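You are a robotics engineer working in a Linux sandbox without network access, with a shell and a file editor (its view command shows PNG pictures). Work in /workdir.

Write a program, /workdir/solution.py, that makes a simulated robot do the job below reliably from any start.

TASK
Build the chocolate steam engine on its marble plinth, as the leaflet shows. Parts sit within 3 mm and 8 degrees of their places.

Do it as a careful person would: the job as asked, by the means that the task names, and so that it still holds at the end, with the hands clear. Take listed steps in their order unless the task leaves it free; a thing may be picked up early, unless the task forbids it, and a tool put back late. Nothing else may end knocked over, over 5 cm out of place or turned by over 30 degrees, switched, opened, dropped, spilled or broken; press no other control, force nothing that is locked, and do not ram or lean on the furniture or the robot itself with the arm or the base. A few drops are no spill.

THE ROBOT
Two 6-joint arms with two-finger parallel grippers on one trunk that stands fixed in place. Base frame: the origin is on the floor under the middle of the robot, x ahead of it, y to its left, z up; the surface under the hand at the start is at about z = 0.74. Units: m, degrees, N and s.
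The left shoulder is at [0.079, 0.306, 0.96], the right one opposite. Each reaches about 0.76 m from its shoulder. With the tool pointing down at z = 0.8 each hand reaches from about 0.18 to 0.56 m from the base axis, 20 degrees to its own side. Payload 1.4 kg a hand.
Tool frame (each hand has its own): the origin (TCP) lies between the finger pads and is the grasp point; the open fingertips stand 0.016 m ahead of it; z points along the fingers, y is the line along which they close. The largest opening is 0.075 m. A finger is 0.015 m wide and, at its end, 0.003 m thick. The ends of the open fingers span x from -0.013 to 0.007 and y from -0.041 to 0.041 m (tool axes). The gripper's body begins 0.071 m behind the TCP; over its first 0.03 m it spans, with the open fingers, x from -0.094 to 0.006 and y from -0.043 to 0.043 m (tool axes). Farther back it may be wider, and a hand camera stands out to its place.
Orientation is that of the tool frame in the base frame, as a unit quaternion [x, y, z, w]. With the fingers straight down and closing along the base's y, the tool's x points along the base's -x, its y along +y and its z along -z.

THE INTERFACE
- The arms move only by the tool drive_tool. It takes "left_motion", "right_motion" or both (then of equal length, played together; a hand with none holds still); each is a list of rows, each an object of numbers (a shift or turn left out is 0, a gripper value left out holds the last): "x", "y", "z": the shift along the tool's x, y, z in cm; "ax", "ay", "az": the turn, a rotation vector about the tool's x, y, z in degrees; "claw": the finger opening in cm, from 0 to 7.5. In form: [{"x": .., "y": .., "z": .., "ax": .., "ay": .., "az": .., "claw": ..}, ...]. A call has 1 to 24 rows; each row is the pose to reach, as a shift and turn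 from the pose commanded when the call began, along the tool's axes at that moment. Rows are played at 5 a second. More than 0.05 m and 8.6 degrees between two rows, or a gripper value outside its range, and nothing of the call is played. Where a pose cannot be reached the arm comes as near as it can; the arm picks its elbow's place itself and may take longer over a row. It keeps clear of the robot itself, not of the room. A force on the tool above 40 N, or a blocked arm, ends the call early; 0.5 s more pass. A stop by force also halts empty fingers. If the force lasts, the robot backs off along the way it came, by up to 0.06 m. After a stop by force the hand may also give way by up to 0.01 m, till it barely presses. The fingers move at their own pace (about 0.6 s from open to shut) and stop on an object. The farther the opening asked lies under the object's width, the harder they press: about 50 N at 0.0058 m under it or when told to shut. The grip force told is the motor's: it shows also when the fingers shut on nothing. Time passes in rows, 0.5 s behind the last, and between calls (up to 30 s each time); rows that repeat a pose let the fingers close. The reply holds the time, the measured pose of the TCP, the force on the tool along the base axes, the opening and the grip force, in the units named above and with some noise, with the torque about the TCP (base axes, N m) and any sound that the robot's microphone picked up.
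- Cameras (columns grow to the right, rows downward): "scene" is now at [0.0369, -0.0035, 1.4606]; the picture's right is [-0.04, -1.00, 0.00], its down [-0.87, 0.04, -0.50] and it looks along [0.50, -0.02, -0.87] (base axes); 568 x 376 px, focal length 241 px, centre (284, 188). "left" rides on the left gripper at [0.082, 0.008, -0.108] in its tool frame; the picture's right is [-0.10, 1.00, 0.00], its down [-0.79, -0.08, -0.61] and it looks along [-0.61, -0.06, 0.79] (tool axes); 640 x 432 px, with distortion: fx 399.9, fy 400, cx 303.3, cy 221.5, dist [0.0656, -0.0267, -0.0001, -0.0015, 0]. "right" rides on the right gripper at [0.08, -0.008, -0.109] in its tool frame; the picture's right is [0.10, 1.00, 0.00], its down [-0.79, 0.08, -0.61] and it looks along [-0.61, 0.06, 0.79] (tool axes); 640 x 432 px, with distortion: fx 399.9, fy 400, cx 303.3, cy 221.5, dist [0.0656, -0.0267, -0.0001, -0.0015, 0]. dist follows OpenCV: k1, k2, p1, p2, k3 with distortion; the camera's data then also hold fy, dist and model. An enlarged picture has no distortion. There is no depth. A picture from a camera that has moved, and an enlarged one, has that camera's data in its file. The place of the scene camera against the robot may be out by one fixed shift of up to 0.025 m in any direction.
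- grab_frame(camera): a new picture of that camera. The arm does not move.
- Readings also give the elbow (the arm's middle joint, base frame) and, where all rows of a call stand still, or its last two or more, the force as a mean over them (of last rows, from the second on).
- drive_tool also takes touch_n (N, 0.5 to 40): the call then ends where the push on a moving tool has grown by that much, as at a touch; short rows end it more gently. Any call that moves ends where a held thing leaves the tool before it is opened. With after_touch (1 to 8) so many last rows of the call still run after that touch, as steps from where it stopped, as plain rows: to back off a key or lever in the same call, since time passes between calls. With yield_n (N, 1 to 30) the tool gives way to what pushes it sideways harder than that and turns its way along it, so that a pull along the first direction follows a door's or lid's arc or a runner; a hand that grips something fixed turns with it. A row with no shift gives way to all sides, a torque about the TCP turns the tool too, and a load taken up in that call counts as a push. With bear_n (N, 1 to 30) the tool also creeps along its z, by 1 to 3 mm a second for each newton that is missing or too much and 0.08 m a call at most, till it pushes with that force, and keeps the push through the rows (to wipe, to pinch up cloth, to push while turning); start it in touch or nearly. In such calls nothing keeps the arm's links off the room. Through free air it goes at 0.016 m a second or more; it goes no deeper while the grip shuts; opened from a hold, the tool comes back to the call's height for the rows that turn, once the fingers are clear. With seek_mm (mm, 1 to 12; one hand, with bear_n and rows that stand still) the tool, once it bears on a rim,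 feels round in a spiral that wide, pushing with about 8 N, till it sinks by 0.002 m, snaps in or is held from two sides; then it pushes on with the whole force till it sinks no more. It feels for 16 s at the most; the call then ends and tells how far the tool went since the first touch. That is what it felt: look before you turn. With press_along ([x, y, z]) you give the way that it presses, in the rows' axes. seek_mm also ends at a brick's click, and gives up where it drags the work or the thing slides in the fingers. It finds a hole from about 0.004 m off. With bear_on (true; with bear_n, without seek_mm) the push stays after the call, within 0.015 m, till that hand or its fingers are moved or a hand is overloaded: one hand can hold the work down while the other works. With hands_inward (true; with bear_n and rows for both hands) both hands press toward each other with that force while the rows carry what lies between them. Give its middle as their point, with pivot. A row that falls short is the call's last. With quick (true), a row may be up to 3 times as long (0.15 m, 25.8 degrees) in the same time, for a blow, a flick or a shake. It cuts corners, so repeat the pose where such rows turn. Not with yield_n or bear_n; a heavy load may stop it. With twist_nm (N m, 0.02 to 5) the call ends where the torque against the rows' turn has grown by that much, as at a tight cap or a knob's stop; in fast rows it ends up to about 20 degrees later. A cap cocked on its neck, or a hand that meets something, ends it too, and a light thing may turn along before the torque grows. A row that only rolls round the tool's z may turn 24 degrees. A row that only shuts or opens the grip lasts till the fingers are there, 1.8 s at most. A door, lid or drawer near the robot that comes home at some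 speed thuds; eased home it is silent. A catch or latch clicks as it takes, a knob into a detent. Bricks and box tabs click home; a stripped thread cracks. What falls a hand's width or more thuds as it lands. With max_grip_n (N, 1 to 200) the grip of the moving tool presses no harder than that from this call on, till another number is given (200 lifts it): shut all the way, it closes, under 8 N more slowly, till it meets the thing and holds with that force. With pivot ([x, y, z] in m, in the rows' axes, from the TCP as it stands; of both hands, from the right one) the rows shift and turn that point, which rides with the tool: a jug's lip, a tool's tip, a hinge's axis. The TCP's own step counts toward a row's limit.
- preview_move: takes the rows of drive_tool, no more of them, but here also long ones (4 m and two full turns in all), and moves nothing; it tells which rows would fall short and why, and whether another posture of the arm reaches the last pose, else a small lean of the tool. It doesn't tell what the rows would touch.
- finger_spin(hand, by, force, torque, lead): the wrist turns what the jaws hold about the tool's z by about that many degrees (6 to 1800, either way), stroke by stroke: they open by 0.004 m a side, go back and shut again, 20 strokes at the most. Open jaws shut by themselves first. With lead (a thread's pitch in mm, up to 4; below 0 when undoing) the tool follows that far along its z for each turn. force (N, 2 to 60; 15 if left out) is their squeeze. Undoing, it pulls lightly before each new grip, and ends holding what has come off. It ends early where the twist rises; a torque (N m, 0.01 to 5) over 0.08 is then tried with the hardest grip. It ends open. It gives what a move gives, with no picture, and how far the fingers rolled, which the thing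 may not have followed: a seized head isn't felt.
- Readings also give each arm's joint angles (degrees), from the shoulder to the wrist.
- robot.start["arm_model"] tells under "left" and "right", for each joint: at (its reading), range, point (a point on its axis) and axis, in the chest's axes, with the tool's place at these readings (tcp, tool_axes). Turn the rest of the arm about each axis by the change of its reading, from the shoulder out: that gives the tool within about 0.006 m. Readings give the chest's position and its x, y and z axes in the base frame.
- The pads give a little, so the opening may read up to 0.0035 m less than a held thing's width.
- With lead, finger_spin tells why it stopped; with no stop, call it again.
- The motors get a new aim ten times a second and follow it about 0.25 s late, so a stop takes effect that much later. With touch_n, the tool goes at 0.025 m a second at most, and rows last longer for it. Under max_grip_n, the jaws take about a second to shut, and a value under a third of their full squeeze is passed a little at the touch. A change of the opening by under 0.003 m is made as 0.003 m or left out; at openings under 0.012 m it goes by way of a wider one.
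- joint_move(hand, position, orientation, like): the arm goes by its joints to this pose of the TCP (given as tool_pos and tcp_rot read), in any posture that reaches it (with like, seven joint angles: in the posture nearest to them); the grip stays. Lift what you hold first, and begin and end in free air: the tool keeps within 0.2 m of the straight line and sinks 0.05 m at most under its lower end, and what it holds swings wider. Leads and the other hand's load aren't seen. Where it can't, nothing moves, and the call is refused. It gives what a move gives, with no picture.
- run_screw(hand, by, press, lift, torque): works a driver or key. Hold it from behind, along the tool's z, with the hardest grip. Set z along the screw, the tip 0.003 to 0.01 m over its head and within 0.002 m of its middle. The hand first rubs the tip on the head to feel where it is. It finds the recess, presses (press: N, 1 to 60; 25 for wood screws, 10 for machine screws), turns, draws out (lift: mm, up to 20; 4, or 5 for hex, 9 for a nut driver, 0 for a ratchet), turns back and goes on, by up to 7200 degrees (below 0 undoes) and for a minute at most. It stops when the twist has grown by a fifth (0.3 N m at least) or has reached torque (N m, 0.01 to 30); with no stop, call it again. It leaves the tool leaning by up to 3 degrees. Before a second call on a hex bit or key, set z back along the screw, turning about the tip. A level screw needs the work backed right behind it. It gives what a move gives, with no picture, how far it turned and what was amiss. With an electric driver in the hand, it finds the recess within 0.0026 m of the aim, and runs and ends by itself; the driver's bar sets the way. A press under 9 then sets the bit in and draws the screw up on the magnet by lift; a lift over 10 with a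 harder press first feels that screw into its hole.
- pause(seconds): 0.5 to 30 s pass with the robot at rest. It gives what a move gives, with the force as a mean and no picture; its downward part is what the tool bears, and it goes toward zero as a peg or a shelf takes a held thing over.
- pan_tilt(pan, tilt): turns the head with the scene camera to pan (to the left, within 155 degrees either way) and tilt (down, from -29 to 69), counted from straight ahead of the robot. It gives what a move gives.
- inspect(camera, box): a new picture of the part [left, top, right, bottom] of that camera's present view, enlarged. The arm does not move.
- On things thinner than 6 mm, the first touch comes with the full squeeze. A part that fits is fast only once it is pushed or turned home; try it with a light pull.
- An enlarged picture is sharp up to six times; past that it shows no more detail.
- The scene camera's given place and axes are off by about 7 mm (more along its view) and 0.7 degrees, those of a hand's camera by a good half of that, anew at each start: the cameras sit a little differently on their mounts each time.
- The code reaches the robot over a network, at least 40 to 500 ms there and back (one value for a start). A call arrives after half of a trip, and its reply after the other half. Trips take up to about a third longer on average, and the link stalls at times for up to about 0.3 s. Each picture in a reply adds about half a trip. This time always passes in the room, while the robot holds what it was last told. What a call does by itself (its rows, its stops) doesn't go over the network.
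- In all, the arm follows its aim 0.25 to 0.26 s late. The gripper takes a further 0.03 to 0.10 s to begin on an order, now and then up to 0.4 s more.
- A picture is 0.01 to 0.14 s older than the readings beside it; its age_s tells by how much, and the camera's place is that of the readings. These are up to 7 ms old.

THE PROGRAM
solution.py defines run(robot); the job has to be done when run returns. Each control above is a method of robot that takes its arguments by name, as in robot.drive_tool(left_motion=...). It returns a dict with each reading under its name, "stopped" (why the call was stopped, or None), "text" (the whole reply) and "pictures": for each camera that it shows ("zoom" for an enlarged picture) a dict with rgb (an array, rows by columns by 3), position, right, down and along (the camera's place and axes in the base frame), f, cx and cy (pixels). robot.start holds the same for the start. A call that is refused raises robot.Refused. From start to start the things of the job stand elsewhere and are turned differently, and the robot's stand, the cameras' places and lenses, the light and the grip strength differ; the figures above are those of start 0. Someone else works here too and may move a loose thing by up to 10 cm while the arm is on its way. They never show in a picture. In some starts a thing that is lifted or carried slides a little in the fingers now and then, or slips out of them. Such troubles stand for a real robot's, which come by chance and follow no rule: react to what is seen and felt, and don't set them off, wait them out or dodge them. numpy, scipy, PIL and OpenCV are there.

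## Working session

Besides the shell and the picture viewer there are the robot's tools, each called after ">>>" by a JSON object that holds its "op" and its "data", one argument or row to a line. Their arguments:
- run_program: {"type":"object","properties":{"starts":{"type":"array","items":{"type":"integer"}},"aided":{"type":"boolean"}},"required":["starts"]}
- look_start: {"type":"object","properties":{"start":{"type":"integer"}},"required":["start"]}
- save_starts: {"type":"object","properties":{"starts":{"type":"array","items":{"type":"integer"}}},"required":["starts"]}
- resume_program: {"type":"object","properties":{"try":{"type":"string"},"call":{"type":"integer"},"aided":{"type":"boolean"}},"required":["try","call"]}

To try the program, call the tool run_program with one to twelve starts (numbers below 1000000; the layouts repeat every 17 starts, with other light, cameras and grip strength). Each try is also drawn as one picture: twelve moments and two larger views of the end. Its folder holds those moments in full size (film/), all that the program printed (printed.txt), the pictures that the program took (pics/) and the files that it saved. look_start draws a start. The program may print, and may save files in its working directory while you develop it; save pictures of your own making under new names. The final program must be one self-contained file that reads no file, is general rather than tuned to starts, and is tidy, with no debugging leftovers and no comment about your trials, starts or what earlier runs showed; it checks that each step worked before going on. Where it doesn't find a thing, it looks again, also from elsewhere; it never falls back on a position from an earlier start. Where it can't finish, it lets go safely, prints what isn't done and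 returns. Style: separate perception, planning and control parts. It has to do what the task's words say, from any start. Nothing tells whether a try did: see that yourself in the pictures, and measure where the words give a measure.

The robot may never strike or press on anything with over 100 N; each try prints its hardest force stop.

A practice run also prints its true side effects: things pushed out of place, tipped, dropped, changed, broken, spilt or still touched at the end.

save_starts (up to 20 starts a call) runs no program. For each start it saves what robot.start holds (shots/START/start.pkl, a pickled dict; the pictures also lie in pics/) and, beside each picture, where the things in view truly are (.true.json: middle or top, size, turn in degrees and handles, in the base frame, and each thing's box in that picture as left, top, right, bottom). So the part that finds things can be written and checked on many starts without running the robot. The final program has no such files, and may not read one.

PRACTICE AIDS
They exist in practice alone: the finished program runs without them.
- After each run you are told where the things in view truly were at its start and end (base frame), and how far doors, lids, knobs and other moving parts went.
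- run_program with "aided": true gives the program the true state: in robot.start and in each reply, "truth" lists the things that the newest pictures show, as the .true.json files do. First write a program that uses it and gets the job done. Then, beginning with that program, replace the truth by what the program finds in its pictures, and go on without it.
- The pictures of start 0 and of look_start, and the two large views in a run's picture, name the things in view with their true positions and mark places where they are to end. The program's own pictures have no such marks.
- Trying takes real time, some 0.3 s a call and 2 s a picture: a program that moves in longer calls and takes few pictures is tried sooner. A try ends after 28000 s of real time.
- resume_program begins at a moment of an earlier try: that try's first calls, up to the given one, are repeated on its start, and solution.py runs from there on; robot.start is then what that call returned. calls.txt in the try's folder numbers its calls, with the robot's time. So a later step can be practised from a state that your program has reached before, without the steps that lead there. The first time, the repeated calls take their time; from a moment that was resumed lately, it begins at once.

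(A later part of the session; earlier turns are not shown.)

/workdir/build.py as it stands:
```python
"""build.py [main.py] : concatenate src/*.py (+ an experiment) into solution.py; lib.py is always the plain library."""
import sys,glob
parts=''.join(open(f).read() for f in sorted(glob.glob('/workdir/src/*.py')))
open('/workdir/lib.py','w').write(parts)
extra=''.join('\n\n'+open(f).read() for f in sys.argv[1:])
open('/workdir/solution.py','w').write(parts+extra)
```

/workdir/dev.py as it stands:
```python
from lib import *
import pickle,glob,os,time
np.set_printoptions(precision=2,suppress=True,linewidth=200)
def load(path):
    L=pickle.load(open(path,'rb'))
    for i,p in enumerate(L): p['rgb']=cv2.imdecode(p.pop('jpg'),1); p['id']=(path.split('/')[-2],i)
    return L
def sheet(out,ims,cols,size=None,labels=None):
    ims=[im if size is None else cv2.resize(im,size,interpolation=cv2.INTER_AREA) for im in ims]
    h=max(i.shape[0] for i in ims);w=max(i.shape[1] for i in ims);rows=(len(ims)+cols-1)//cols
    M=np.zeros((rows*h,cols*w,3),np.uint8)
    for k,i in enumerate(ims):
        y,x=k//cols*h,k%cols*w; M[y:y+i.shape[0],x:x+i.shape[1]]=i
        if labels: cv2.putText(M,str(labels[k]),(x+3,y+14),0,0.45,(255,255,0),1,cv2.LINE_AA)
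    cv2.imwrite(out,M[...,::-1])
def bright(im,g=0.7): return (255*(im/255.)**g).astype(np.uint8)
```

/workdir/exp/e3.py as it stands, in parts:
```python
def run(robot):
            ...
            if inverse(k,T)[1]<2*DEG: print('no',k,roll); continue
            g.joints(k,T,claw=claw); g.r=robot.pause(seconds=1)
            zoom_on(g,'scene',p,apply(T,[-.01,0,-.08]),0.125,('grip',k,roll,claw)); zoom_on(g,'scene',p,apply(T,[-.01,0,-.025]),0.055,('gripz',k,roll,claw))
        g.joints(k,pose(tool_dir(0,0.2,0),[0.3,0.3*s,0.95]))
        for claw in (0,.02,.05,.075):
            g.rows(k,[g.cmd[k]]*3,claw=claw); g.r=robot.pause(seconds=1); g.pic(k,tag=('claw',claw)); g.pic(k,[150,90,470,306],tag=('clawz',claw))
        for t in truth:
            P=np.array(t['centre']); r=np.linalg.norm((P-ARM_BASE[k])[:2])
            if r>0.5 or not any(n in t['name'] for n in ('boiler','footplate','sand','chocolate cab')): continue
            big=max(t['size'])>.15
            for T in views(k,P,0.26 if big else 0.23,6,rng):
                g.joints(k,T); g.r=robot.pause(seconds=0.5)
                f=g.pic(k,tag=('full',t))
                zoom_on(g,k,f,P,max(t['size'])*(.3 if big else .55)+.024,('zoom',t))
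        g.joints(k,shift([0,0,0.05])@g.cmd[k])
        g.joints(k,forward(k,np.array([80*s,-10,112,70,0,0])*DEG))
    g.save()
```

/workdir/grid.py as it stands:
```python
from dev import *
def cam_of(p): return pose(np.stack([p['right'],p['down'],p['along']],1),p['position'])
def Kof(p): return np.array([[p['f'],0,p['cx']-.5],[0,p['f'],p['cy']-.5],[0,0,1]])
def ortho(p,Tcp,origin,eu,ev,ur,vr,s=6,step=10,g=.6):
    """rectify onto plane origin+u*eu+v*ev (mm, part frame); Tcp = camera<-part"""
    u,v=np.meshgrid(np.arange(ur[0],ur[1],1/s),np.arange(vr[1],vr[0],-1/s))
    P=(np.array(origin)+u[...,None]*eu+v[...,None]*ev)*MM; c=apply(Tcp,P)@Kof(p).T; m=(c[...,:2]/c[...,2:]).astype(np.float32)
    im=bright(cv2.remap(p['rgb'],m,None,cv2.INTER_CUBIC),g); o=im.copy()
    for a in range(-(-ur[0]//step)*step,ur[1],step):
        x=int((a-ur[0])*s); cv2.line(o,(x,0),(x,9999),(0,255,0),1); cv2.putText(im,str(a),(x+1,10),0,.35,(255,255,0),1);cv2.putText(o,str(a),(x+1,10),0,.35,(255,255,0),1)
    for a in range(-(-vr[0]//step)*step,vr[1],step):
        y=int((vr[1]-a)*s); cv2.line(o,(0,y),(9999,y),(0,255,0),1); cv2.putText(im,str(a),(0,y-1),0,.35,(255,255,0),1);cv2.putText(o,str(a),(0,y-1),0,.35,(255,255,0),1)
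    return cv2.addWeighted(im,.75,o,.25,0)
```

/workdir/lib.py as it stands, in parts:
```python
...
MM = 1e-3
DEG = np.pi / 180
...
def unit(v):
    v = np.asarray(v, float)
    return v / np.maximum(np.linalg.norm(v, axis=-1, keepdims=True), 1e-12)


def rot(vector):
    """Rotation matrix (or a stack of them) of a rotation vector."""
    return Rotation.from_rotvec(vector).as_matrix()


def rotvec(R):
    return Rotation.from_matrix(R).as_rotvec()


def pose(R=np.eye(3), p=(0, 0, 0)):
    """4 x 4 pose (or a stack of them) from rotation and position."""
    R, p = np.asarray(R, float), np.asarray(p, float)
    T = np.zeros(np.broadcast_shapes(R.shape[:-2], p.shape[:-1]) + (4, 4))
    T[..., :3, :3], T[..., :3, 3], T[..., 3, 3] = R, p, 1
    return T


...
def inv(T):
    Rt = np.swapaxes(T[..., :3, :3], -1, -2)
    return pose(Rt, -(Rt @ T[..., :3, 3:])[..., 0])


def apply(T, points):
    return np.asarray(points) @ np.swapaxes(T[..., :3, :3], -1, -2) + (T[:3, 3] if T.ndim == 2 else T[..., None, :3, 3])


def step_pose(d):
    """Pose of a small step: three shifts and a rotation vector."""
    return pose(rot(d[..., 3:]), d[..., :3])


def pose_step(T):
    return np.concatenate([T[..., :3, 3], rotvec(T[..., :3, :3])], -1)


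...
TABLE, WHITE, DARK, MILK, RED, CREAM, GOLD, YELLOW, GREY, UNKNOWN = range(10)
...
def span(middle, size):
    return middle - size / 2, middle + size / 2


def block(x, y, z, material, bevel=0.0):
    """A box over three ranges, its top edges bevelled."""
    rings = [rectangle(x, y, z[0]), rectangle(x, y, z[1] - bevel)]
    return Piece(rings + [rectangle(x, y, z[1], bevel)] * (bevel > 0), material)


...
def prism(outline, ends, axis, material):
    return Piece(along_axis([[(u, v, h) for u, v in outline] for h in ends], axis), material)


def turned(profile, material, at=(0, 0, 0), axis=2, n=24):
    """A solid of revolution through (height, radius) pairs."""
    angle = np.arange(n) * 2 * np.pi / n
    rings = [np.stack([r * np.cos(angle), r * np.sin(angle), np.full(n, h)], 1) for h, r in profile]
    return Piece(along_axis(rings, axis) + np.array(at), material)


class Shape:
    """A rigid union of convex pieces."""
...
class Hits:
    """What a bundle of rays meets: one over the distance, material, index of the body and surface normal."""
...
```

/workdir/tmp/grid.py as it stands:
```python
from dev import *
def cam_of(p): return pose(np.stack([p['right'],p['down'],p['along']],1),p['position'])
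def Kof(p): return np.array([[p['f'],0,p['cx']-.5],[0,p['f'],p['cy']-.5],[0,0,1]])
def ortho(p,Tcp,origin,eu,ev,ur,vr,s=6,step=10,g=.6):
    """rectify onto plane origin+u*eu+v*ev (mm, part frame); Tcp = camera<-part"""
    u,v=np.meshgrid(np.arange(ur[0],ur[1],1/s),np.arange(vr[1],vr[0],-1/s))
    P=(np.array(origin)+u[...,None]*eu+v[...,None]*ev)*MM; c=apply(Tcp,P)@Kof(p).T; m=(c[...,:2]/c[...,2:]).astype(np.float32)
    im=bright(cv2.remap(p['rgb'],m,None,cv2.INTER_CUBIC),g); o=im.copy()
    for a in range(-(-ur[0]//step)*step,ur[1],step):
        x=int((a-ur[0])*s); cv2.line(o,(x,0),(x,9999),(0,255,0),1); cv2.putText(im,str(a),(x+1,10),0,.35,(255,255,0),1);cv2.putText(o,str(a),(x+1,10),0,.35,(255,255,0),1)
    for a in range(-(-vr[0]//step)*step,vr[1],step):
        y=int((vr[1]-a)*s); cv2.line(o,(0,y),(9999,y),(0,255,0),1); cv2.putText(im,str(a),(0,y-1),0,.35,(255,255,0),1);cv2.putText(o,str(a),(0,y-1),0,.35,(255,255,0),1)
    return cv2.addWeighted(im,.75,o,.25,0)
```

View /workdir/tmp/a.png

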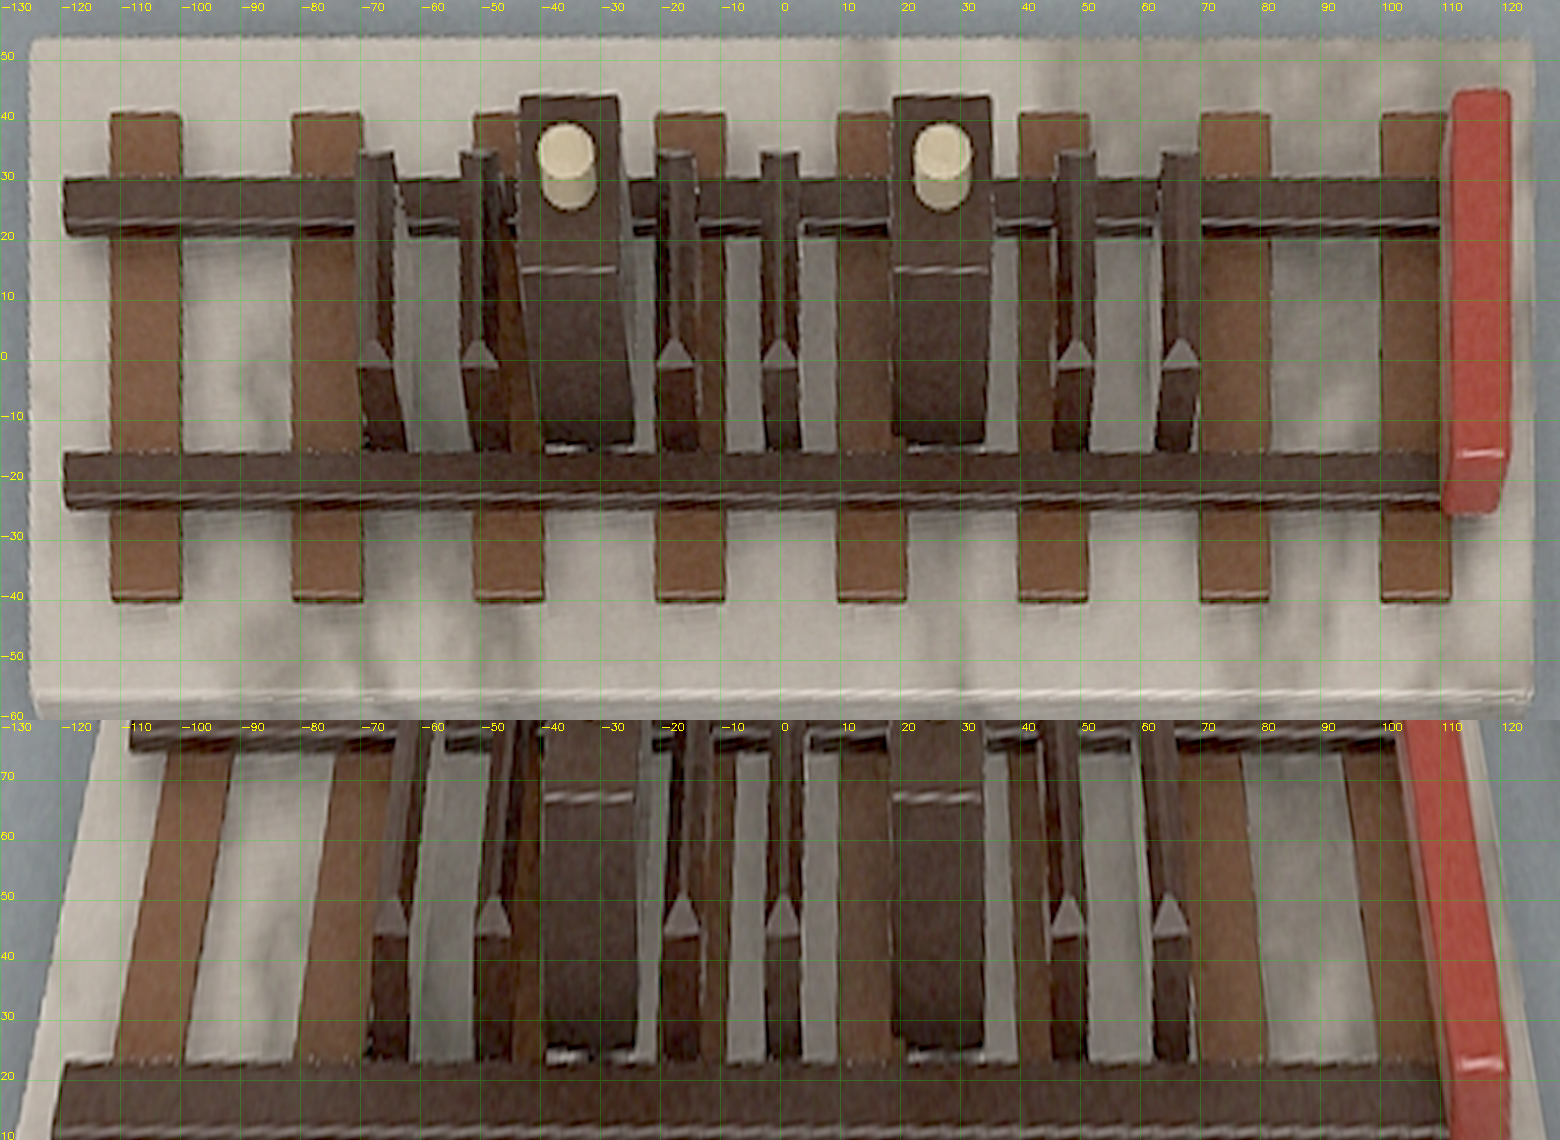

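```bash
cd /workdir; cat > src/50_fitting.py <<'E'


# ======================================================================================
# Perception: fitting poses to the edges in pictures
# ======================================================================================

def spread_of(shift_sd, turn_sd):
    """Covariance of a pose step from its standard deviations (one or three for each)."""
    return np.diag(np.concatenate([np.broadcast_to(shift_sd, 3), np.broadcast_to(turn_sd, 3)]) ** 2)


@dataclass(eq=False)
class Body:
    """A pose with its covariance (in its own axes) and, unless it is a camera, a shape."""
    pose: np.ndarray
    shape: Shape = None
    spread: np.ndarray = None


class View:
    """A picture without distortion, taken by a camera body."""

    def __init__(self, picture, camera):
        self.rgb = picture["rgb"]
        self.smooth = cv2.GaussianBlur(self.rgb.astype(np.float32), (0, 0), 0.7)
        self.f, self.middle = picture["f"], np.array([picture["cx"], picture["cy"]]) - 0.5
        self.size = np.array(self.rgb.shape[1::-1])
        self.camera = camera

    def pixels(self, local):
        return local[..., :2] / np.maximum(local[..., 2:], 1e-6) * self.f + self.middle

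    def project(self, points):
        return self.pixels(apply(inv(self.camera.pose), points))

    def rays(self, pixels):
        return unit(np.concatenate([(pixels - self.middle) / self.f, np.ones_like(pixels[..., :1])], -1)) \
            @ self.camera.pose[:3, :3].T

    def holds(self, pixels, margin=0.0):
        return np.all((pixels >= margin) & (pixels <= self.size - 1 - margin), -1)

    def cast(self, pixels, bodies):
        return Hits(self.camera.pose[:3, 3], self.rays(pixels), bodies)

    def colours(self, pixels):
        return cv2.remap(self.smooth, pixels.astype(np.float32), None, cv2.INTER_LINEAR,
                         borderMode=cv2.BORDER_REPLICATE)


class Edges:
    """Points on the edges of one body that a view should show, with the picture's edges found near them."""

    def __init__(self, view, body, bodies, reach, most=400):
        self.view, self.body = view, body
        self._sample(bodies, most)
        if len(self.points):
            self._search(int(np.ceil(reach)))

    def _sample(self, bodies, most):
        view, shape = self.view, self.body.shape
        to_camera = inv(view.camera.pose) @ self.body.pose
        eye = inv(to_camera)[:3, 3]
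        facing = np.einsum("ekj,ej->ek", shape.edge_normals, eye - shape.edge_ends[:, 0]) > 0
        ends = apply(to_camera, shape.edge_ends)
        chosen = np.flatnonzero(((facing[:, 0] != facing[:, 1]) | (facing[:, 0] & shape.edge_sharp))
                                & (ends[..., 2].min(1) > 0.03))
        run = np.diff(view.pixels(ends[chosen]), axis=1)[:, 0]
        length = np.linalg.norm(run, axis=1)
        total = np.cumsum(length)
        marks = np.arange(1.5, length.sum(), 3.0)
        which = np.searchsorted(total, marks)
        share = ((total[which] - marks) / length[which])[:, None]
        local = ends[chosen[which], 0] * share + ends[chosen[which], 1] * (1 - share)
        keep = np.flatnonzero(view.holds(view.pixels(local), 4))
        keep = keep[::len(keep) // (3 * most) + 1]
        keep = keep[1 / np.maximum(view.cast(view.pixels(local[keep]), bodies).nearness, 1e-6)
                    > np.linalg.norm(local[keep], axis=1) - 0.3 * MM]
        pixels, normals = view.pixels(local[keep]), unit(run[which[keep]]) @ np.array([[0, 1], [-1, 0]])
        beside = np.maximum(1.5, 0.4 * MM * view.f / local[keep, 2:])
        one, other = [view.cast(pixels + s * beside * normals, bodies) for s in (-1, 1)]
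        own = bodies.index(self.body)
        depth = np.linalg.norm(local[keep], axis=1)
        covered = [(h.owner != own) & (h.nearness * (depth - 3 * MM) > 1) for h in (one, other)]
        differs = (one.material != other.material) | (np.sum(one.normal * other.normal, 1) < 0.7)
        good = differs & ((one.owner == own) | (other.owner == own)) & ~covered[0] & ~covered[1]
        keep = keep[good]
        self.edge, self.share = chosen[which[keep]], share[keep]
        self.points, self.pixels, self.normals = apply(inv(to_camera), local[keep]), pixels[good], normals[good]
        self.materials = np.stack([one.material[good], other.material[good]], 1)
        self.per_metre = view.f / local[keep, 2]

    def _search(self, reach):
        across = np.arange(-reach - 5, reach + 6)
        line = self.pixels[:, None] + across[:, None] * self.normals[:, None]
        tangent = self.normals[:, None, ::-1] * (1, -1)
        profile = sum(self.view.colours(line + s * tangent) for s in (-1.2, 0, 1.2)) / 3
        slope = np.linalg.norm(profile[:, 2:] - profile[:, :-2], axis=-1)
        before, here, after = slope[:, 3:-5], slope[:, 4:-4], slope[:, 5:-3]
        peak = (here > before) & (here >= after) & self.view.holds(line[:, 5:-5], 2)
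        self.offsets = across[5:-5] + 0.5 * (before - after) / np.minimum(before - 2 * here + after, -1e-6) * peak
        self.strength = peak * here ** 2 / (here ** 2 + 12 ** 2) * (here > 4) * self._plausible(profile)

    def _plausible(self, profile):
        return np.where(self.materials[:, :1] == self.materials[:, 1:], 0.4, 1.0)

    def match(self, width):
        """Camera-frame points, their distance in pixels to the best edge within about width, and its weight."""
        local = apply(inv(self.view.camera.pose) @ self.body.pose, self.points)
        miss = np.sum((self.view.pixels(local) - self.pixels) * self.normals, 1)[:, None] - self.offsets
        width = np.maximum(width, 0.25 * MM * self.per_metre)[:, None]
        weight = self.strength * np.exp(-0.5 * (miss / width) ** 2)
        best = weight.argmax(1)[:, None]
        return local, np.take_along_axis(miss, best, 1)[:, 0], np.take_along_axis(weight, best, 1)[:, 0]

    def linearise(self, width):
        """Residuals, their weights, and their derivatives by a step of the camera and of the body."""
        local, miss, weight = self.match(width)
        pull = np.column_stack([self.normals, -np.sum(self.normals * local[:, :2], 1) / local[:, 2]])
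        pull *= self.view.f / local[:, 2:]
        on_body = pull @ self.view.camera.pose[:3, :3].T @ self.body.pose[:3, :3]
        variance = 4 * (0.4 ** 2 + (0.15 * MM * self.per_metre) ** 2) + (width - 1) ** 2
        return (miss, weight / variance, -np.hstack([pull, np.cross(local, pull)]),
                np.hstack([on_body, np.cross(self.points, on_body)]))

    def support(self):
        """Summed weight of the edges between two materials that the picture confirms, and their number."""
        if not len(self.points):
            return 0.0, 0
        clear = self.materials[:, 0] != self.materials[:, 1]
        return float(np.minimum(2 * self.match(1.2)[2][clear], 1).sum()), int(clear.sum())


def fit(views, bodies, measured, free, reaches=(12, 5, 3)):
    """Move the free bodies and cameras, against their priors, till the measured bodies' edges lie on the views'."""
    priors = [(b.pose.copy(), np.linalg.inv(b.spread)) for b in free]
    slots = {b: slice(6 * i, 6 * i + 6) for i, b in enumerate(free)}
    for reach in reaches:
        edges = [Edges(v, b, bodies, reach + 1) for v in views for b in measured]
        for width in np.geomspace(reach / 2, max(reach / 5, 1.0), 4):
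            H, g = np.zeros((6 * len(free),) * 2), np.zeros(6 * len(free))
            for b, (mean, information) in zip(free, priors):
                H[slots[b], slots[b]] = information
                g[slots[b]] = information @ pose_step(inv(mean) @ b.pose)
            for e in edges:
                if len(e.points):
                    miss, weight, *blocks = e.linearise(width)
                    used = [(slots[b], J) for b, J in zip((e.view.camera, e.body), blocks) if b in slots]
                    for row, J in used:
                        g[row] += J.T @ (weight * miss)
                        for column, K in used:
                            H[row, column] += J.T @ (weight[:, None] * K)
            steps = np.linalg.solve(H, -g)
            for b in free:
                b.pose = b.pose @ step_pose(steps[slots[b]])
    covariance = np.linalg.inv(H)
    for b in free:
        b.spread = covariance[slots[b], slots[b]]
    return edges
E
cat > models0.py <<'E'
"""parametric models for dimension fitting (development only)"""
from lib import *
from types import SimpleNamespace as NS
P={}
P['plinth']=dict(L=250,W=110,h=20,sw=12,sl=80,sh=22.5,sp=30,s0=0,r0=-118,r1=116,ry=22.5,rw=7,rh=27,a0=-57,a1=-8,a2=56,gap=11,pt=6,py=16,ph=45,pr=51,p0=-33,p1=26,pw=16,pl=14,pz=63,pegr=4.5,pegz=69,b0=110,b1=120,by=30,bz0=27,bz1=47)
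def plinth(d):
    o=[block(span(0,d.L),span(0,d.W),(0,d.h),WHITE)]
    o+=[block(span(d.s0+(i-3.5)*d.sp,d.sw),span(0,d.sl),(d.h,d.sh),MILK) for i in range(8)]
    o+=[block((d.r0,d.r1),span(s*d.ry,d.rw),(d.sh,d.rh),DARK) for s in(-1,1)]
    for a in (d.a0,d.a1,d.a2):
        for s in (-1,1):
            c=a+s*(d.gap+d.pt)/2
            o.append(prism([(d.h,c-d.pt/2),(d.ph,c-d.pt/2),(d.pr,c),(d.ph,c+d.pt/2),(d.h,c+d.pt/2)],(-d.py,d.py),1,DARK))
    for x in (d.p0,d.p1):
        o+=[block(span(x,d.pw),(-d.pl,d.pl),(d.h,d.pz),DARK),turned([(d.pz,d.pegr),(d.pegz,d.pegr)],CREAM,(x,0,0))]
    o.append(block((d.b0,d.b1),(-d.by,d.by),(d.bz0,d.bz1),RED))
    return Shape(o)
P['wheelset']=dict(R=17,y0=18.5,y1=25,ar=4.2,hr=4.5,hy=25.5)
def wheelset(d):
    o=[turned([(-d.y0,d.ar),(d.y0,d.ar)],DARK,axis=1)]
    for s in(-1,1): o+=[turned([(s*d.y0,d.R),(s*d.y1,d.R)],RED,axis=1,n=36),turned([(s*d.y1,d.hr),(s*d.hy,d.hr)],GOLD,axis=1,n=12)]
    return Shape(o)
P['funnel']=dict(r0=8.5,z1=22,z2=32,r2=12.5,z3=37,r3=13)
def funnel(d): return Shape([turned([(0,d.r0),(d.z1,d.r0)],DARK),turned([(d.z1,d.r0),(d.z2,d.r2),(d.z3,d.r3)],DARK)])
P['steam']=dict(r0=11.5,z1=13,z2=17.5,r2=10,z3=20.7,r3=6.5,z4=22,r4=3)
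def steam(d): return Shape([turned([(0,d.r0),(d.z1,d.r0),(d.z2,d.r2),(d.z3,d.r3),(d.z4,d.r4)],GOLD)])
P['sand']=dict(r0=9,z1=13,z2=17,r2=5)
def sand(d): return Shape([turned([(0,d.r0),(d.z1,d.r0),(d.z2,d.r2)],CREAM)])
P['lamp']=dict(r0=8,z1=16,z2=21,r2=4)
def lamp(d): return Shape([turned([(0,d.r0),(d.z1,d.r0),(d.z2,d.r2)],YELLOW)])
P['truffle']=dict(rb=8,z0=3,r0=10,z1=18,r1=10,z2=22.5,r2=7,z3=24,r3=3)
def truffle(d): return Shape([turned([(0,d.rb),(d.z0,d.r0),(d.z1,d.r1),(d.z2,d.r2),(d.z3,d.r3)],DARK)])
P['cab']=dict(lx=42,ly=48,t=4,h=56,w0=30,w1=47,wx=26,wy=29)
def cab(d):
    o=[]
    for s in(-1,1):
        xs=sorted((s*d.lx/2,s*(d.lx/2-d.t))); ys=sorted((s*d.ly/2,s*(d.ly/2-d.t)))
        for z in ((0,d.w0),(d.w1,d.h)):
            o+=[block(xs,span(0,d.ly),z,RED),block(span(0,d.lx),ys,z,RED)]
        for u in(-1,1):
            o+=[block(xs,sorted((u*d.wy/2,u*d.ly/2)),(d.w0,d.w1),RED),block(sorted((u*d.wx/2,u*d.lx/2)),ys,(d.w0,d.w1),RED)]
    return Shape(o)
P['bunker']=dict(lx=32,ly=53,t=3.5,h=24,fl=11,dt=2,dh=20)
def bunker(d):
    o=[block(span(0,d.lx-1),span(0,d.ly-1),(7,d.fl),MILK),block(span(0,d.lx-1),span(0,d.dt),(d.fl,d.dh),MILK)]
    for s in(-1,1):
        o+=[block(sorted((s*d.lx/2,s*(d.lx/2-d.t))),span(0,d.ly),(0,d.h),MILK),block(span(0,d.lx),sorted((s*d.ly/2,s*(d.ly/2-d.t))),(0,d.h),MILK)]
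    return Shape(o)
P['roof']=dict(lx=48,ly=54,z0=7,z1=11,y2=14,z2=16.3,z3=18,px=32,py=38)
def roof(d):
    return Shape([prism([(-d.ly/2,d.z0),(d.ly/2,d.z0),(d.ly/2,d.z1),(d.y2,d.z2),(0,d.z3),(-d.y2,d.z2),(-d.ly/2,d.z1)],span(0,d.lx),0,CREAM),block(span(0,d.px),span(0,d.py),(0,d.z0),CREAM)])
P['boiler']=dict(R=20.5,zc=26,x0=-45,x1=46,c=1.5,dr=16,dx=-46,s0=-43,s1=43,sw=32,sh=12,g0=-17,g1=13,g2=41,gw=3,gr=21,p0=-31,p1=-2,p2=27,br=9,bz=48,pr=3.5,pz=55,pt=57,ptr=2.5)
def boiler(d):
    o=[turned([(d.x0,d.R-d.c),(d.x0+d.c,d.R),(d.x1-d.c,d.R),(d.x1,d.R-d.c)],MILK,(0,0,d.zc),0,36),turned([(d.dx,d.dr),(d.x0+1,d.dr)],DARK,(0,0,d.zc),0),block((d.s0,d.s1),span(0,d.sw),(0,d.sh),MILK)]
    o+=[turned([(g-d.gw/2,d.gr),(g+d.gw/2,d.gr)],GOLD,(0,0,d.zc),0,36) for g in (d.g0,d.g1,d.g2)]
    for x in (d.p0,d.p1,d.p2): o+=[turned([(40,d.br),(d.bz,d.br)],MILK,(x,0,0)),turned([(d.bz,d.pr),(d.pz,d.pr),(d.pt,d.ptr)],CREAM,(x,0,0))]
    return Shape(o)
P['footplate']=dict(x0=-99,x1=101,W=54,h=9,b0=-101,bw=54,bz0=0,bz1=9,lx=-89,lr=3.5,lz=16,lt=18,ltr=2.5,a0=-66,a1=-42,c0=-24,c1=0,aw=22,ph=14,bev=1.5,k0=24,k1=34,ky0=8,ky1=19,d0=34,d1=57,dw=38,e0=70,e1=94,ew=44,h0=-33,h1=26,hr=5)
def footplate(d):
    o=[block((d.x0,d.x1),span(0,d.W),(0,d.h),DARK),block((d.b0,d.x0),span(0,d.bw),(d.bz0,d.bz1),RED),turned([(d.h,d.lr),(d.lz,d.lr),(d.lt,d.ltr)],CREAM,(d.lx,0,0))]
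    for x,y in (((d.a0,d.a1),span(0,d.aw)),((d.c0,d.c1),span(0,d.aw)),((d.k0,d.k1),(d.ky0,d.ky1)),((d.d0,d.d1),span(0,d.dw)),((d.e0,d.e1),span(0,d.ew))):
        o.append(block(x,y,(d.h,d.ph),CREAM,d.bev))
    return Shape(o)
NAMES={'plinth':'plinth','wheelset':'wheelset','funnel':'funnel','steam':'steam','sand':'sand','lamp':'lamp','truffle':'truffle','cab':'chocolate cab','bunker':'bunker','roof':'roof','boiler':'boiler','footplate':'footplate'}
import json,os
if os.path.exists('/workdir/dims.json'):
    for k,v in json.load(open('/workdir/dims.json')).items(): P[k].update({a:b for a,b in v.items() if a in P[k]})
def make(n,**kw): return globals()[n](NS(**{**P[n],**kw}))
E
cat >> dev.py <<'E'
def cam_of(p): return pose(np.stack([p['right'],p['down'],p['along']],1),p['position'])
def undist(p):
    if 'dist' not in p: return p
    K=np.array([[p['f'],0,p['cx']-.5],[0,p['fy'],p['cy']-.5],[0,0,1]]); K2=K.copy(); K2[1,1]=p['f']
    q=dict(p); q['rgb']=cv2.undistort(p['rgb'],K,np.array(p['dist']),None,K2); del q['dist']; return q
def ortho3(T):
    T=T.copy(); u,s,v=np.linalg.svd(T[:3,:3]); T[:3,:3]=u@v; return T
def draw(view,edges,scale=1,g=.65,crop=None,pad=25):
    im=cv2.resize(bright(view.rgb,g),None,fx=scale,fy=scale,interpolation=cv2.INTER_CUBIC); allp=[]
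    for e in edges:
        if e.view is not view or not len(e.points): continue
        loc,miss,w=e.match(1.2); px=(view.pixels(loc)+.5)*scale-.5; allp.append(px)
        for u,k in zip(px,w): cv2.circle(im,tuple(int(round(c*8)) for c in u),8,(0,255,0) if k>.2 else (255,0,255),-1,cv2.LINE_AA,3)
    if crop and allp:
        px=np.vstack(allp); c=(px.min(0)+px.max(0))/2; r=max((px.max(0)-px.min(0))/2/np.array(crop)*max(crop))+pad; s=max(crop)/2/r
        im=cv2.warpAffine(im,np.array([[s,0,crop[0]/2-s*c[0]],[0,s,crop[1]/2-s*c[1]]]),crop,flags=cv2.INTER_AREA)
    return im
E
python3 build.py; cat > tmp/foot.py <<'E'
from grid import *
import json
p=json.load(open('runs/003_start0/pics/007_zoom.json')); p['rgb']=cv2.imread('runs/003_start0/pics/007_zoom.png')[...,::-1].copy()
px=(np.array([[107,881],[223,888],[342,589],[236,581]])-[0,526])/1.4-.5
P=np.array([[-100,27,9],[-100,-27,9],[101,-27,9],[101,27,9]])*MM
T=inv(cam_of(p))@pose(rot(Z*-7*DEG),[.678,.377,.746])
ok,r,t=cv2.solvePnP(P,px.astype(float),Kof(p),None,rotvec(T[:3,:3]).reshape(3,1).copy(),T[:3,3].reshape(3,1).copy(),True); T=pose(rot(r.ravel()),t.ravel())
cv2.imwrite('tmp/a.png',ortho(p,T,(0,0,14),X,Y,(-110,110),(-40,40))[...,::-1])
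E
PYTHONPATH=. python3 tmp/foot.py
```

```text
Traceback (most recent call last):
  File "/workdir/tmp/foot.py", line 1, in <module>
    from grid import *
  File "/workdir/tmp/grid.py", line 1, in <module>
    from dev import *
  File "/workdir/dev.py", line 1, in <module>
    from lib import *
  File "/workdir/lib.py", line 4, in <module>
    import cv2
ModuleNotFoundError: No module named 'cv2'
```

View /workdir/tmp/a.png

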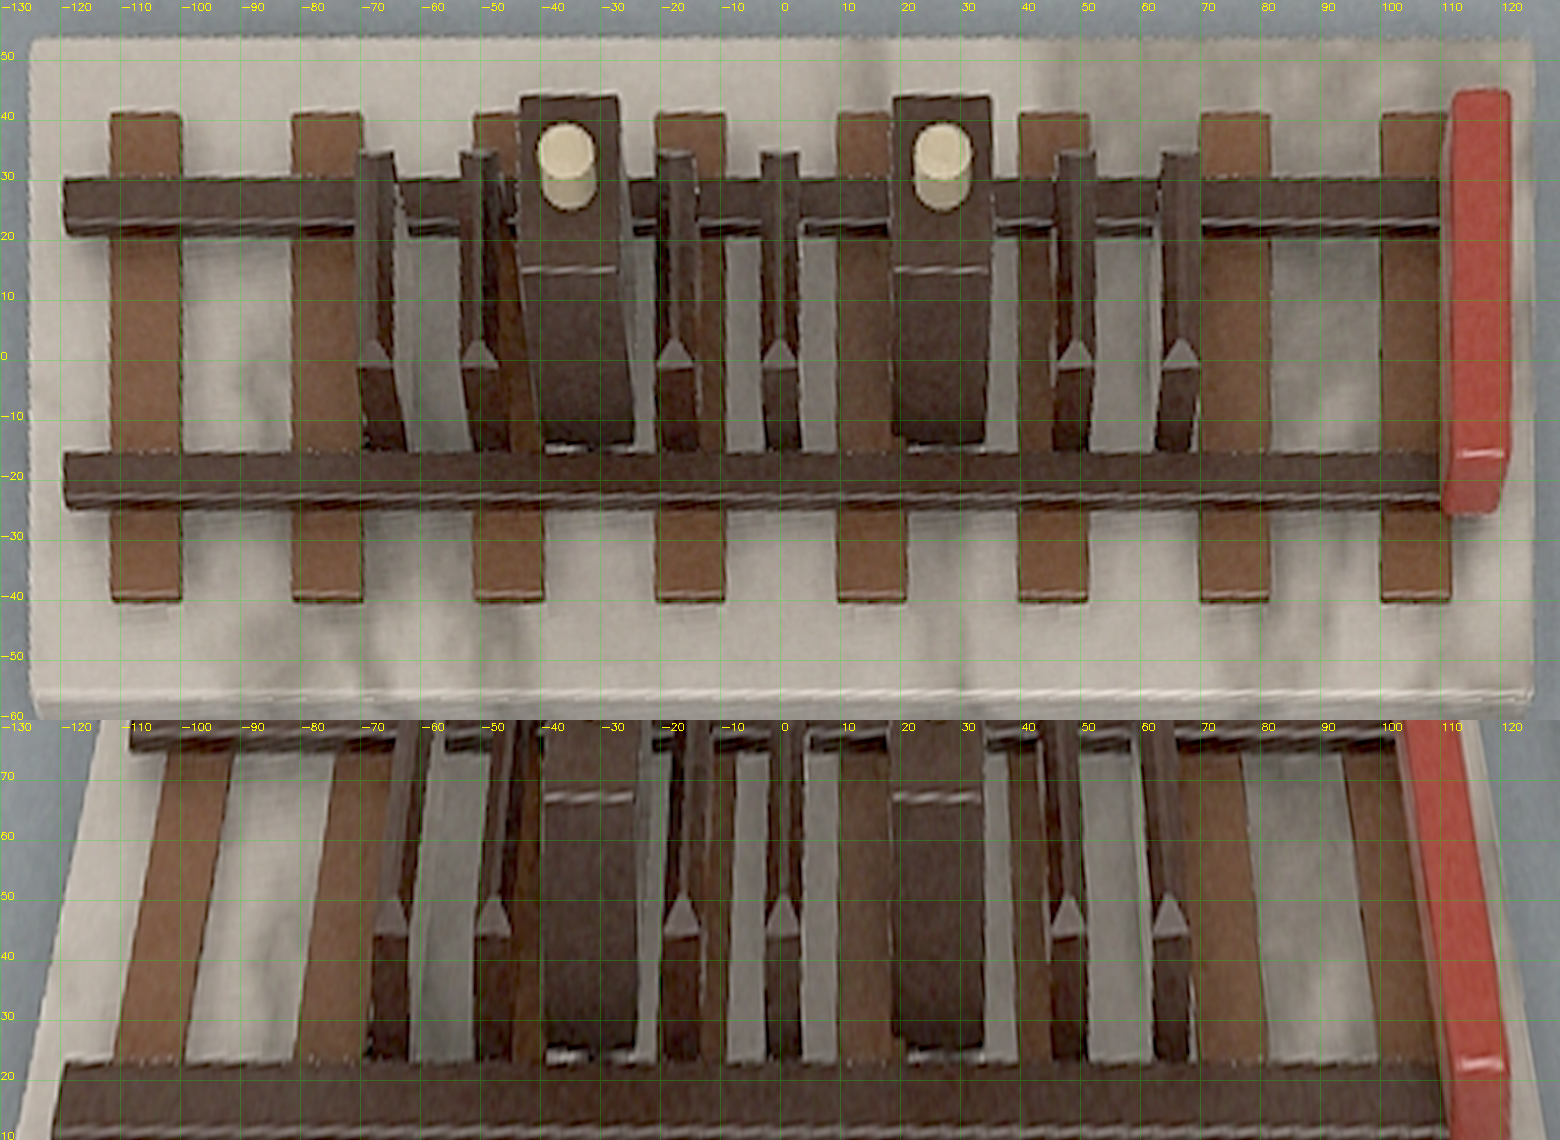

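```bash
cd /workdir; rm tmp/grid.py; python3 - <<'E'
from grid import *
L=load('runs/008_start2/log.pkl')
def tool(p,k): return pose(Rotation.from_quat(p['read'][k+'_tcp_rot']).as_matrix(),p['read'][k+'_tool_pos'])
def tf(i,k,tip,tipP):
    p=L[i]; T=inv(cam_of(p))@tool(p,k); return p,T
ims=[]
for i,k,eu,ev,o in [(36,'left',Z,X,(0,0,0)),(72,'right',Z,X,(0,0,0)),(32,'left',Z,Y,(-20,0,0)),(38,'left',Z,Y,(-20,0,0))]:
    p=L[i]; T=inv(cam_of(p))@tool(p,k); print(inv(T)[:3,3]*1000)
    ims.append(ortho(p,T,o,eu,ev,(-260,40),(-120,120),s=3,step=20,g=.55))
sheet('tmp/a.png',ims,2)
E
```

```text
[ -46.5  -482.63  -89.43]
[-44.8  483.56 -91.84]
[-526.34   -1.46  -90.7 ]
[-526.18   -2.77  -90.67]
```

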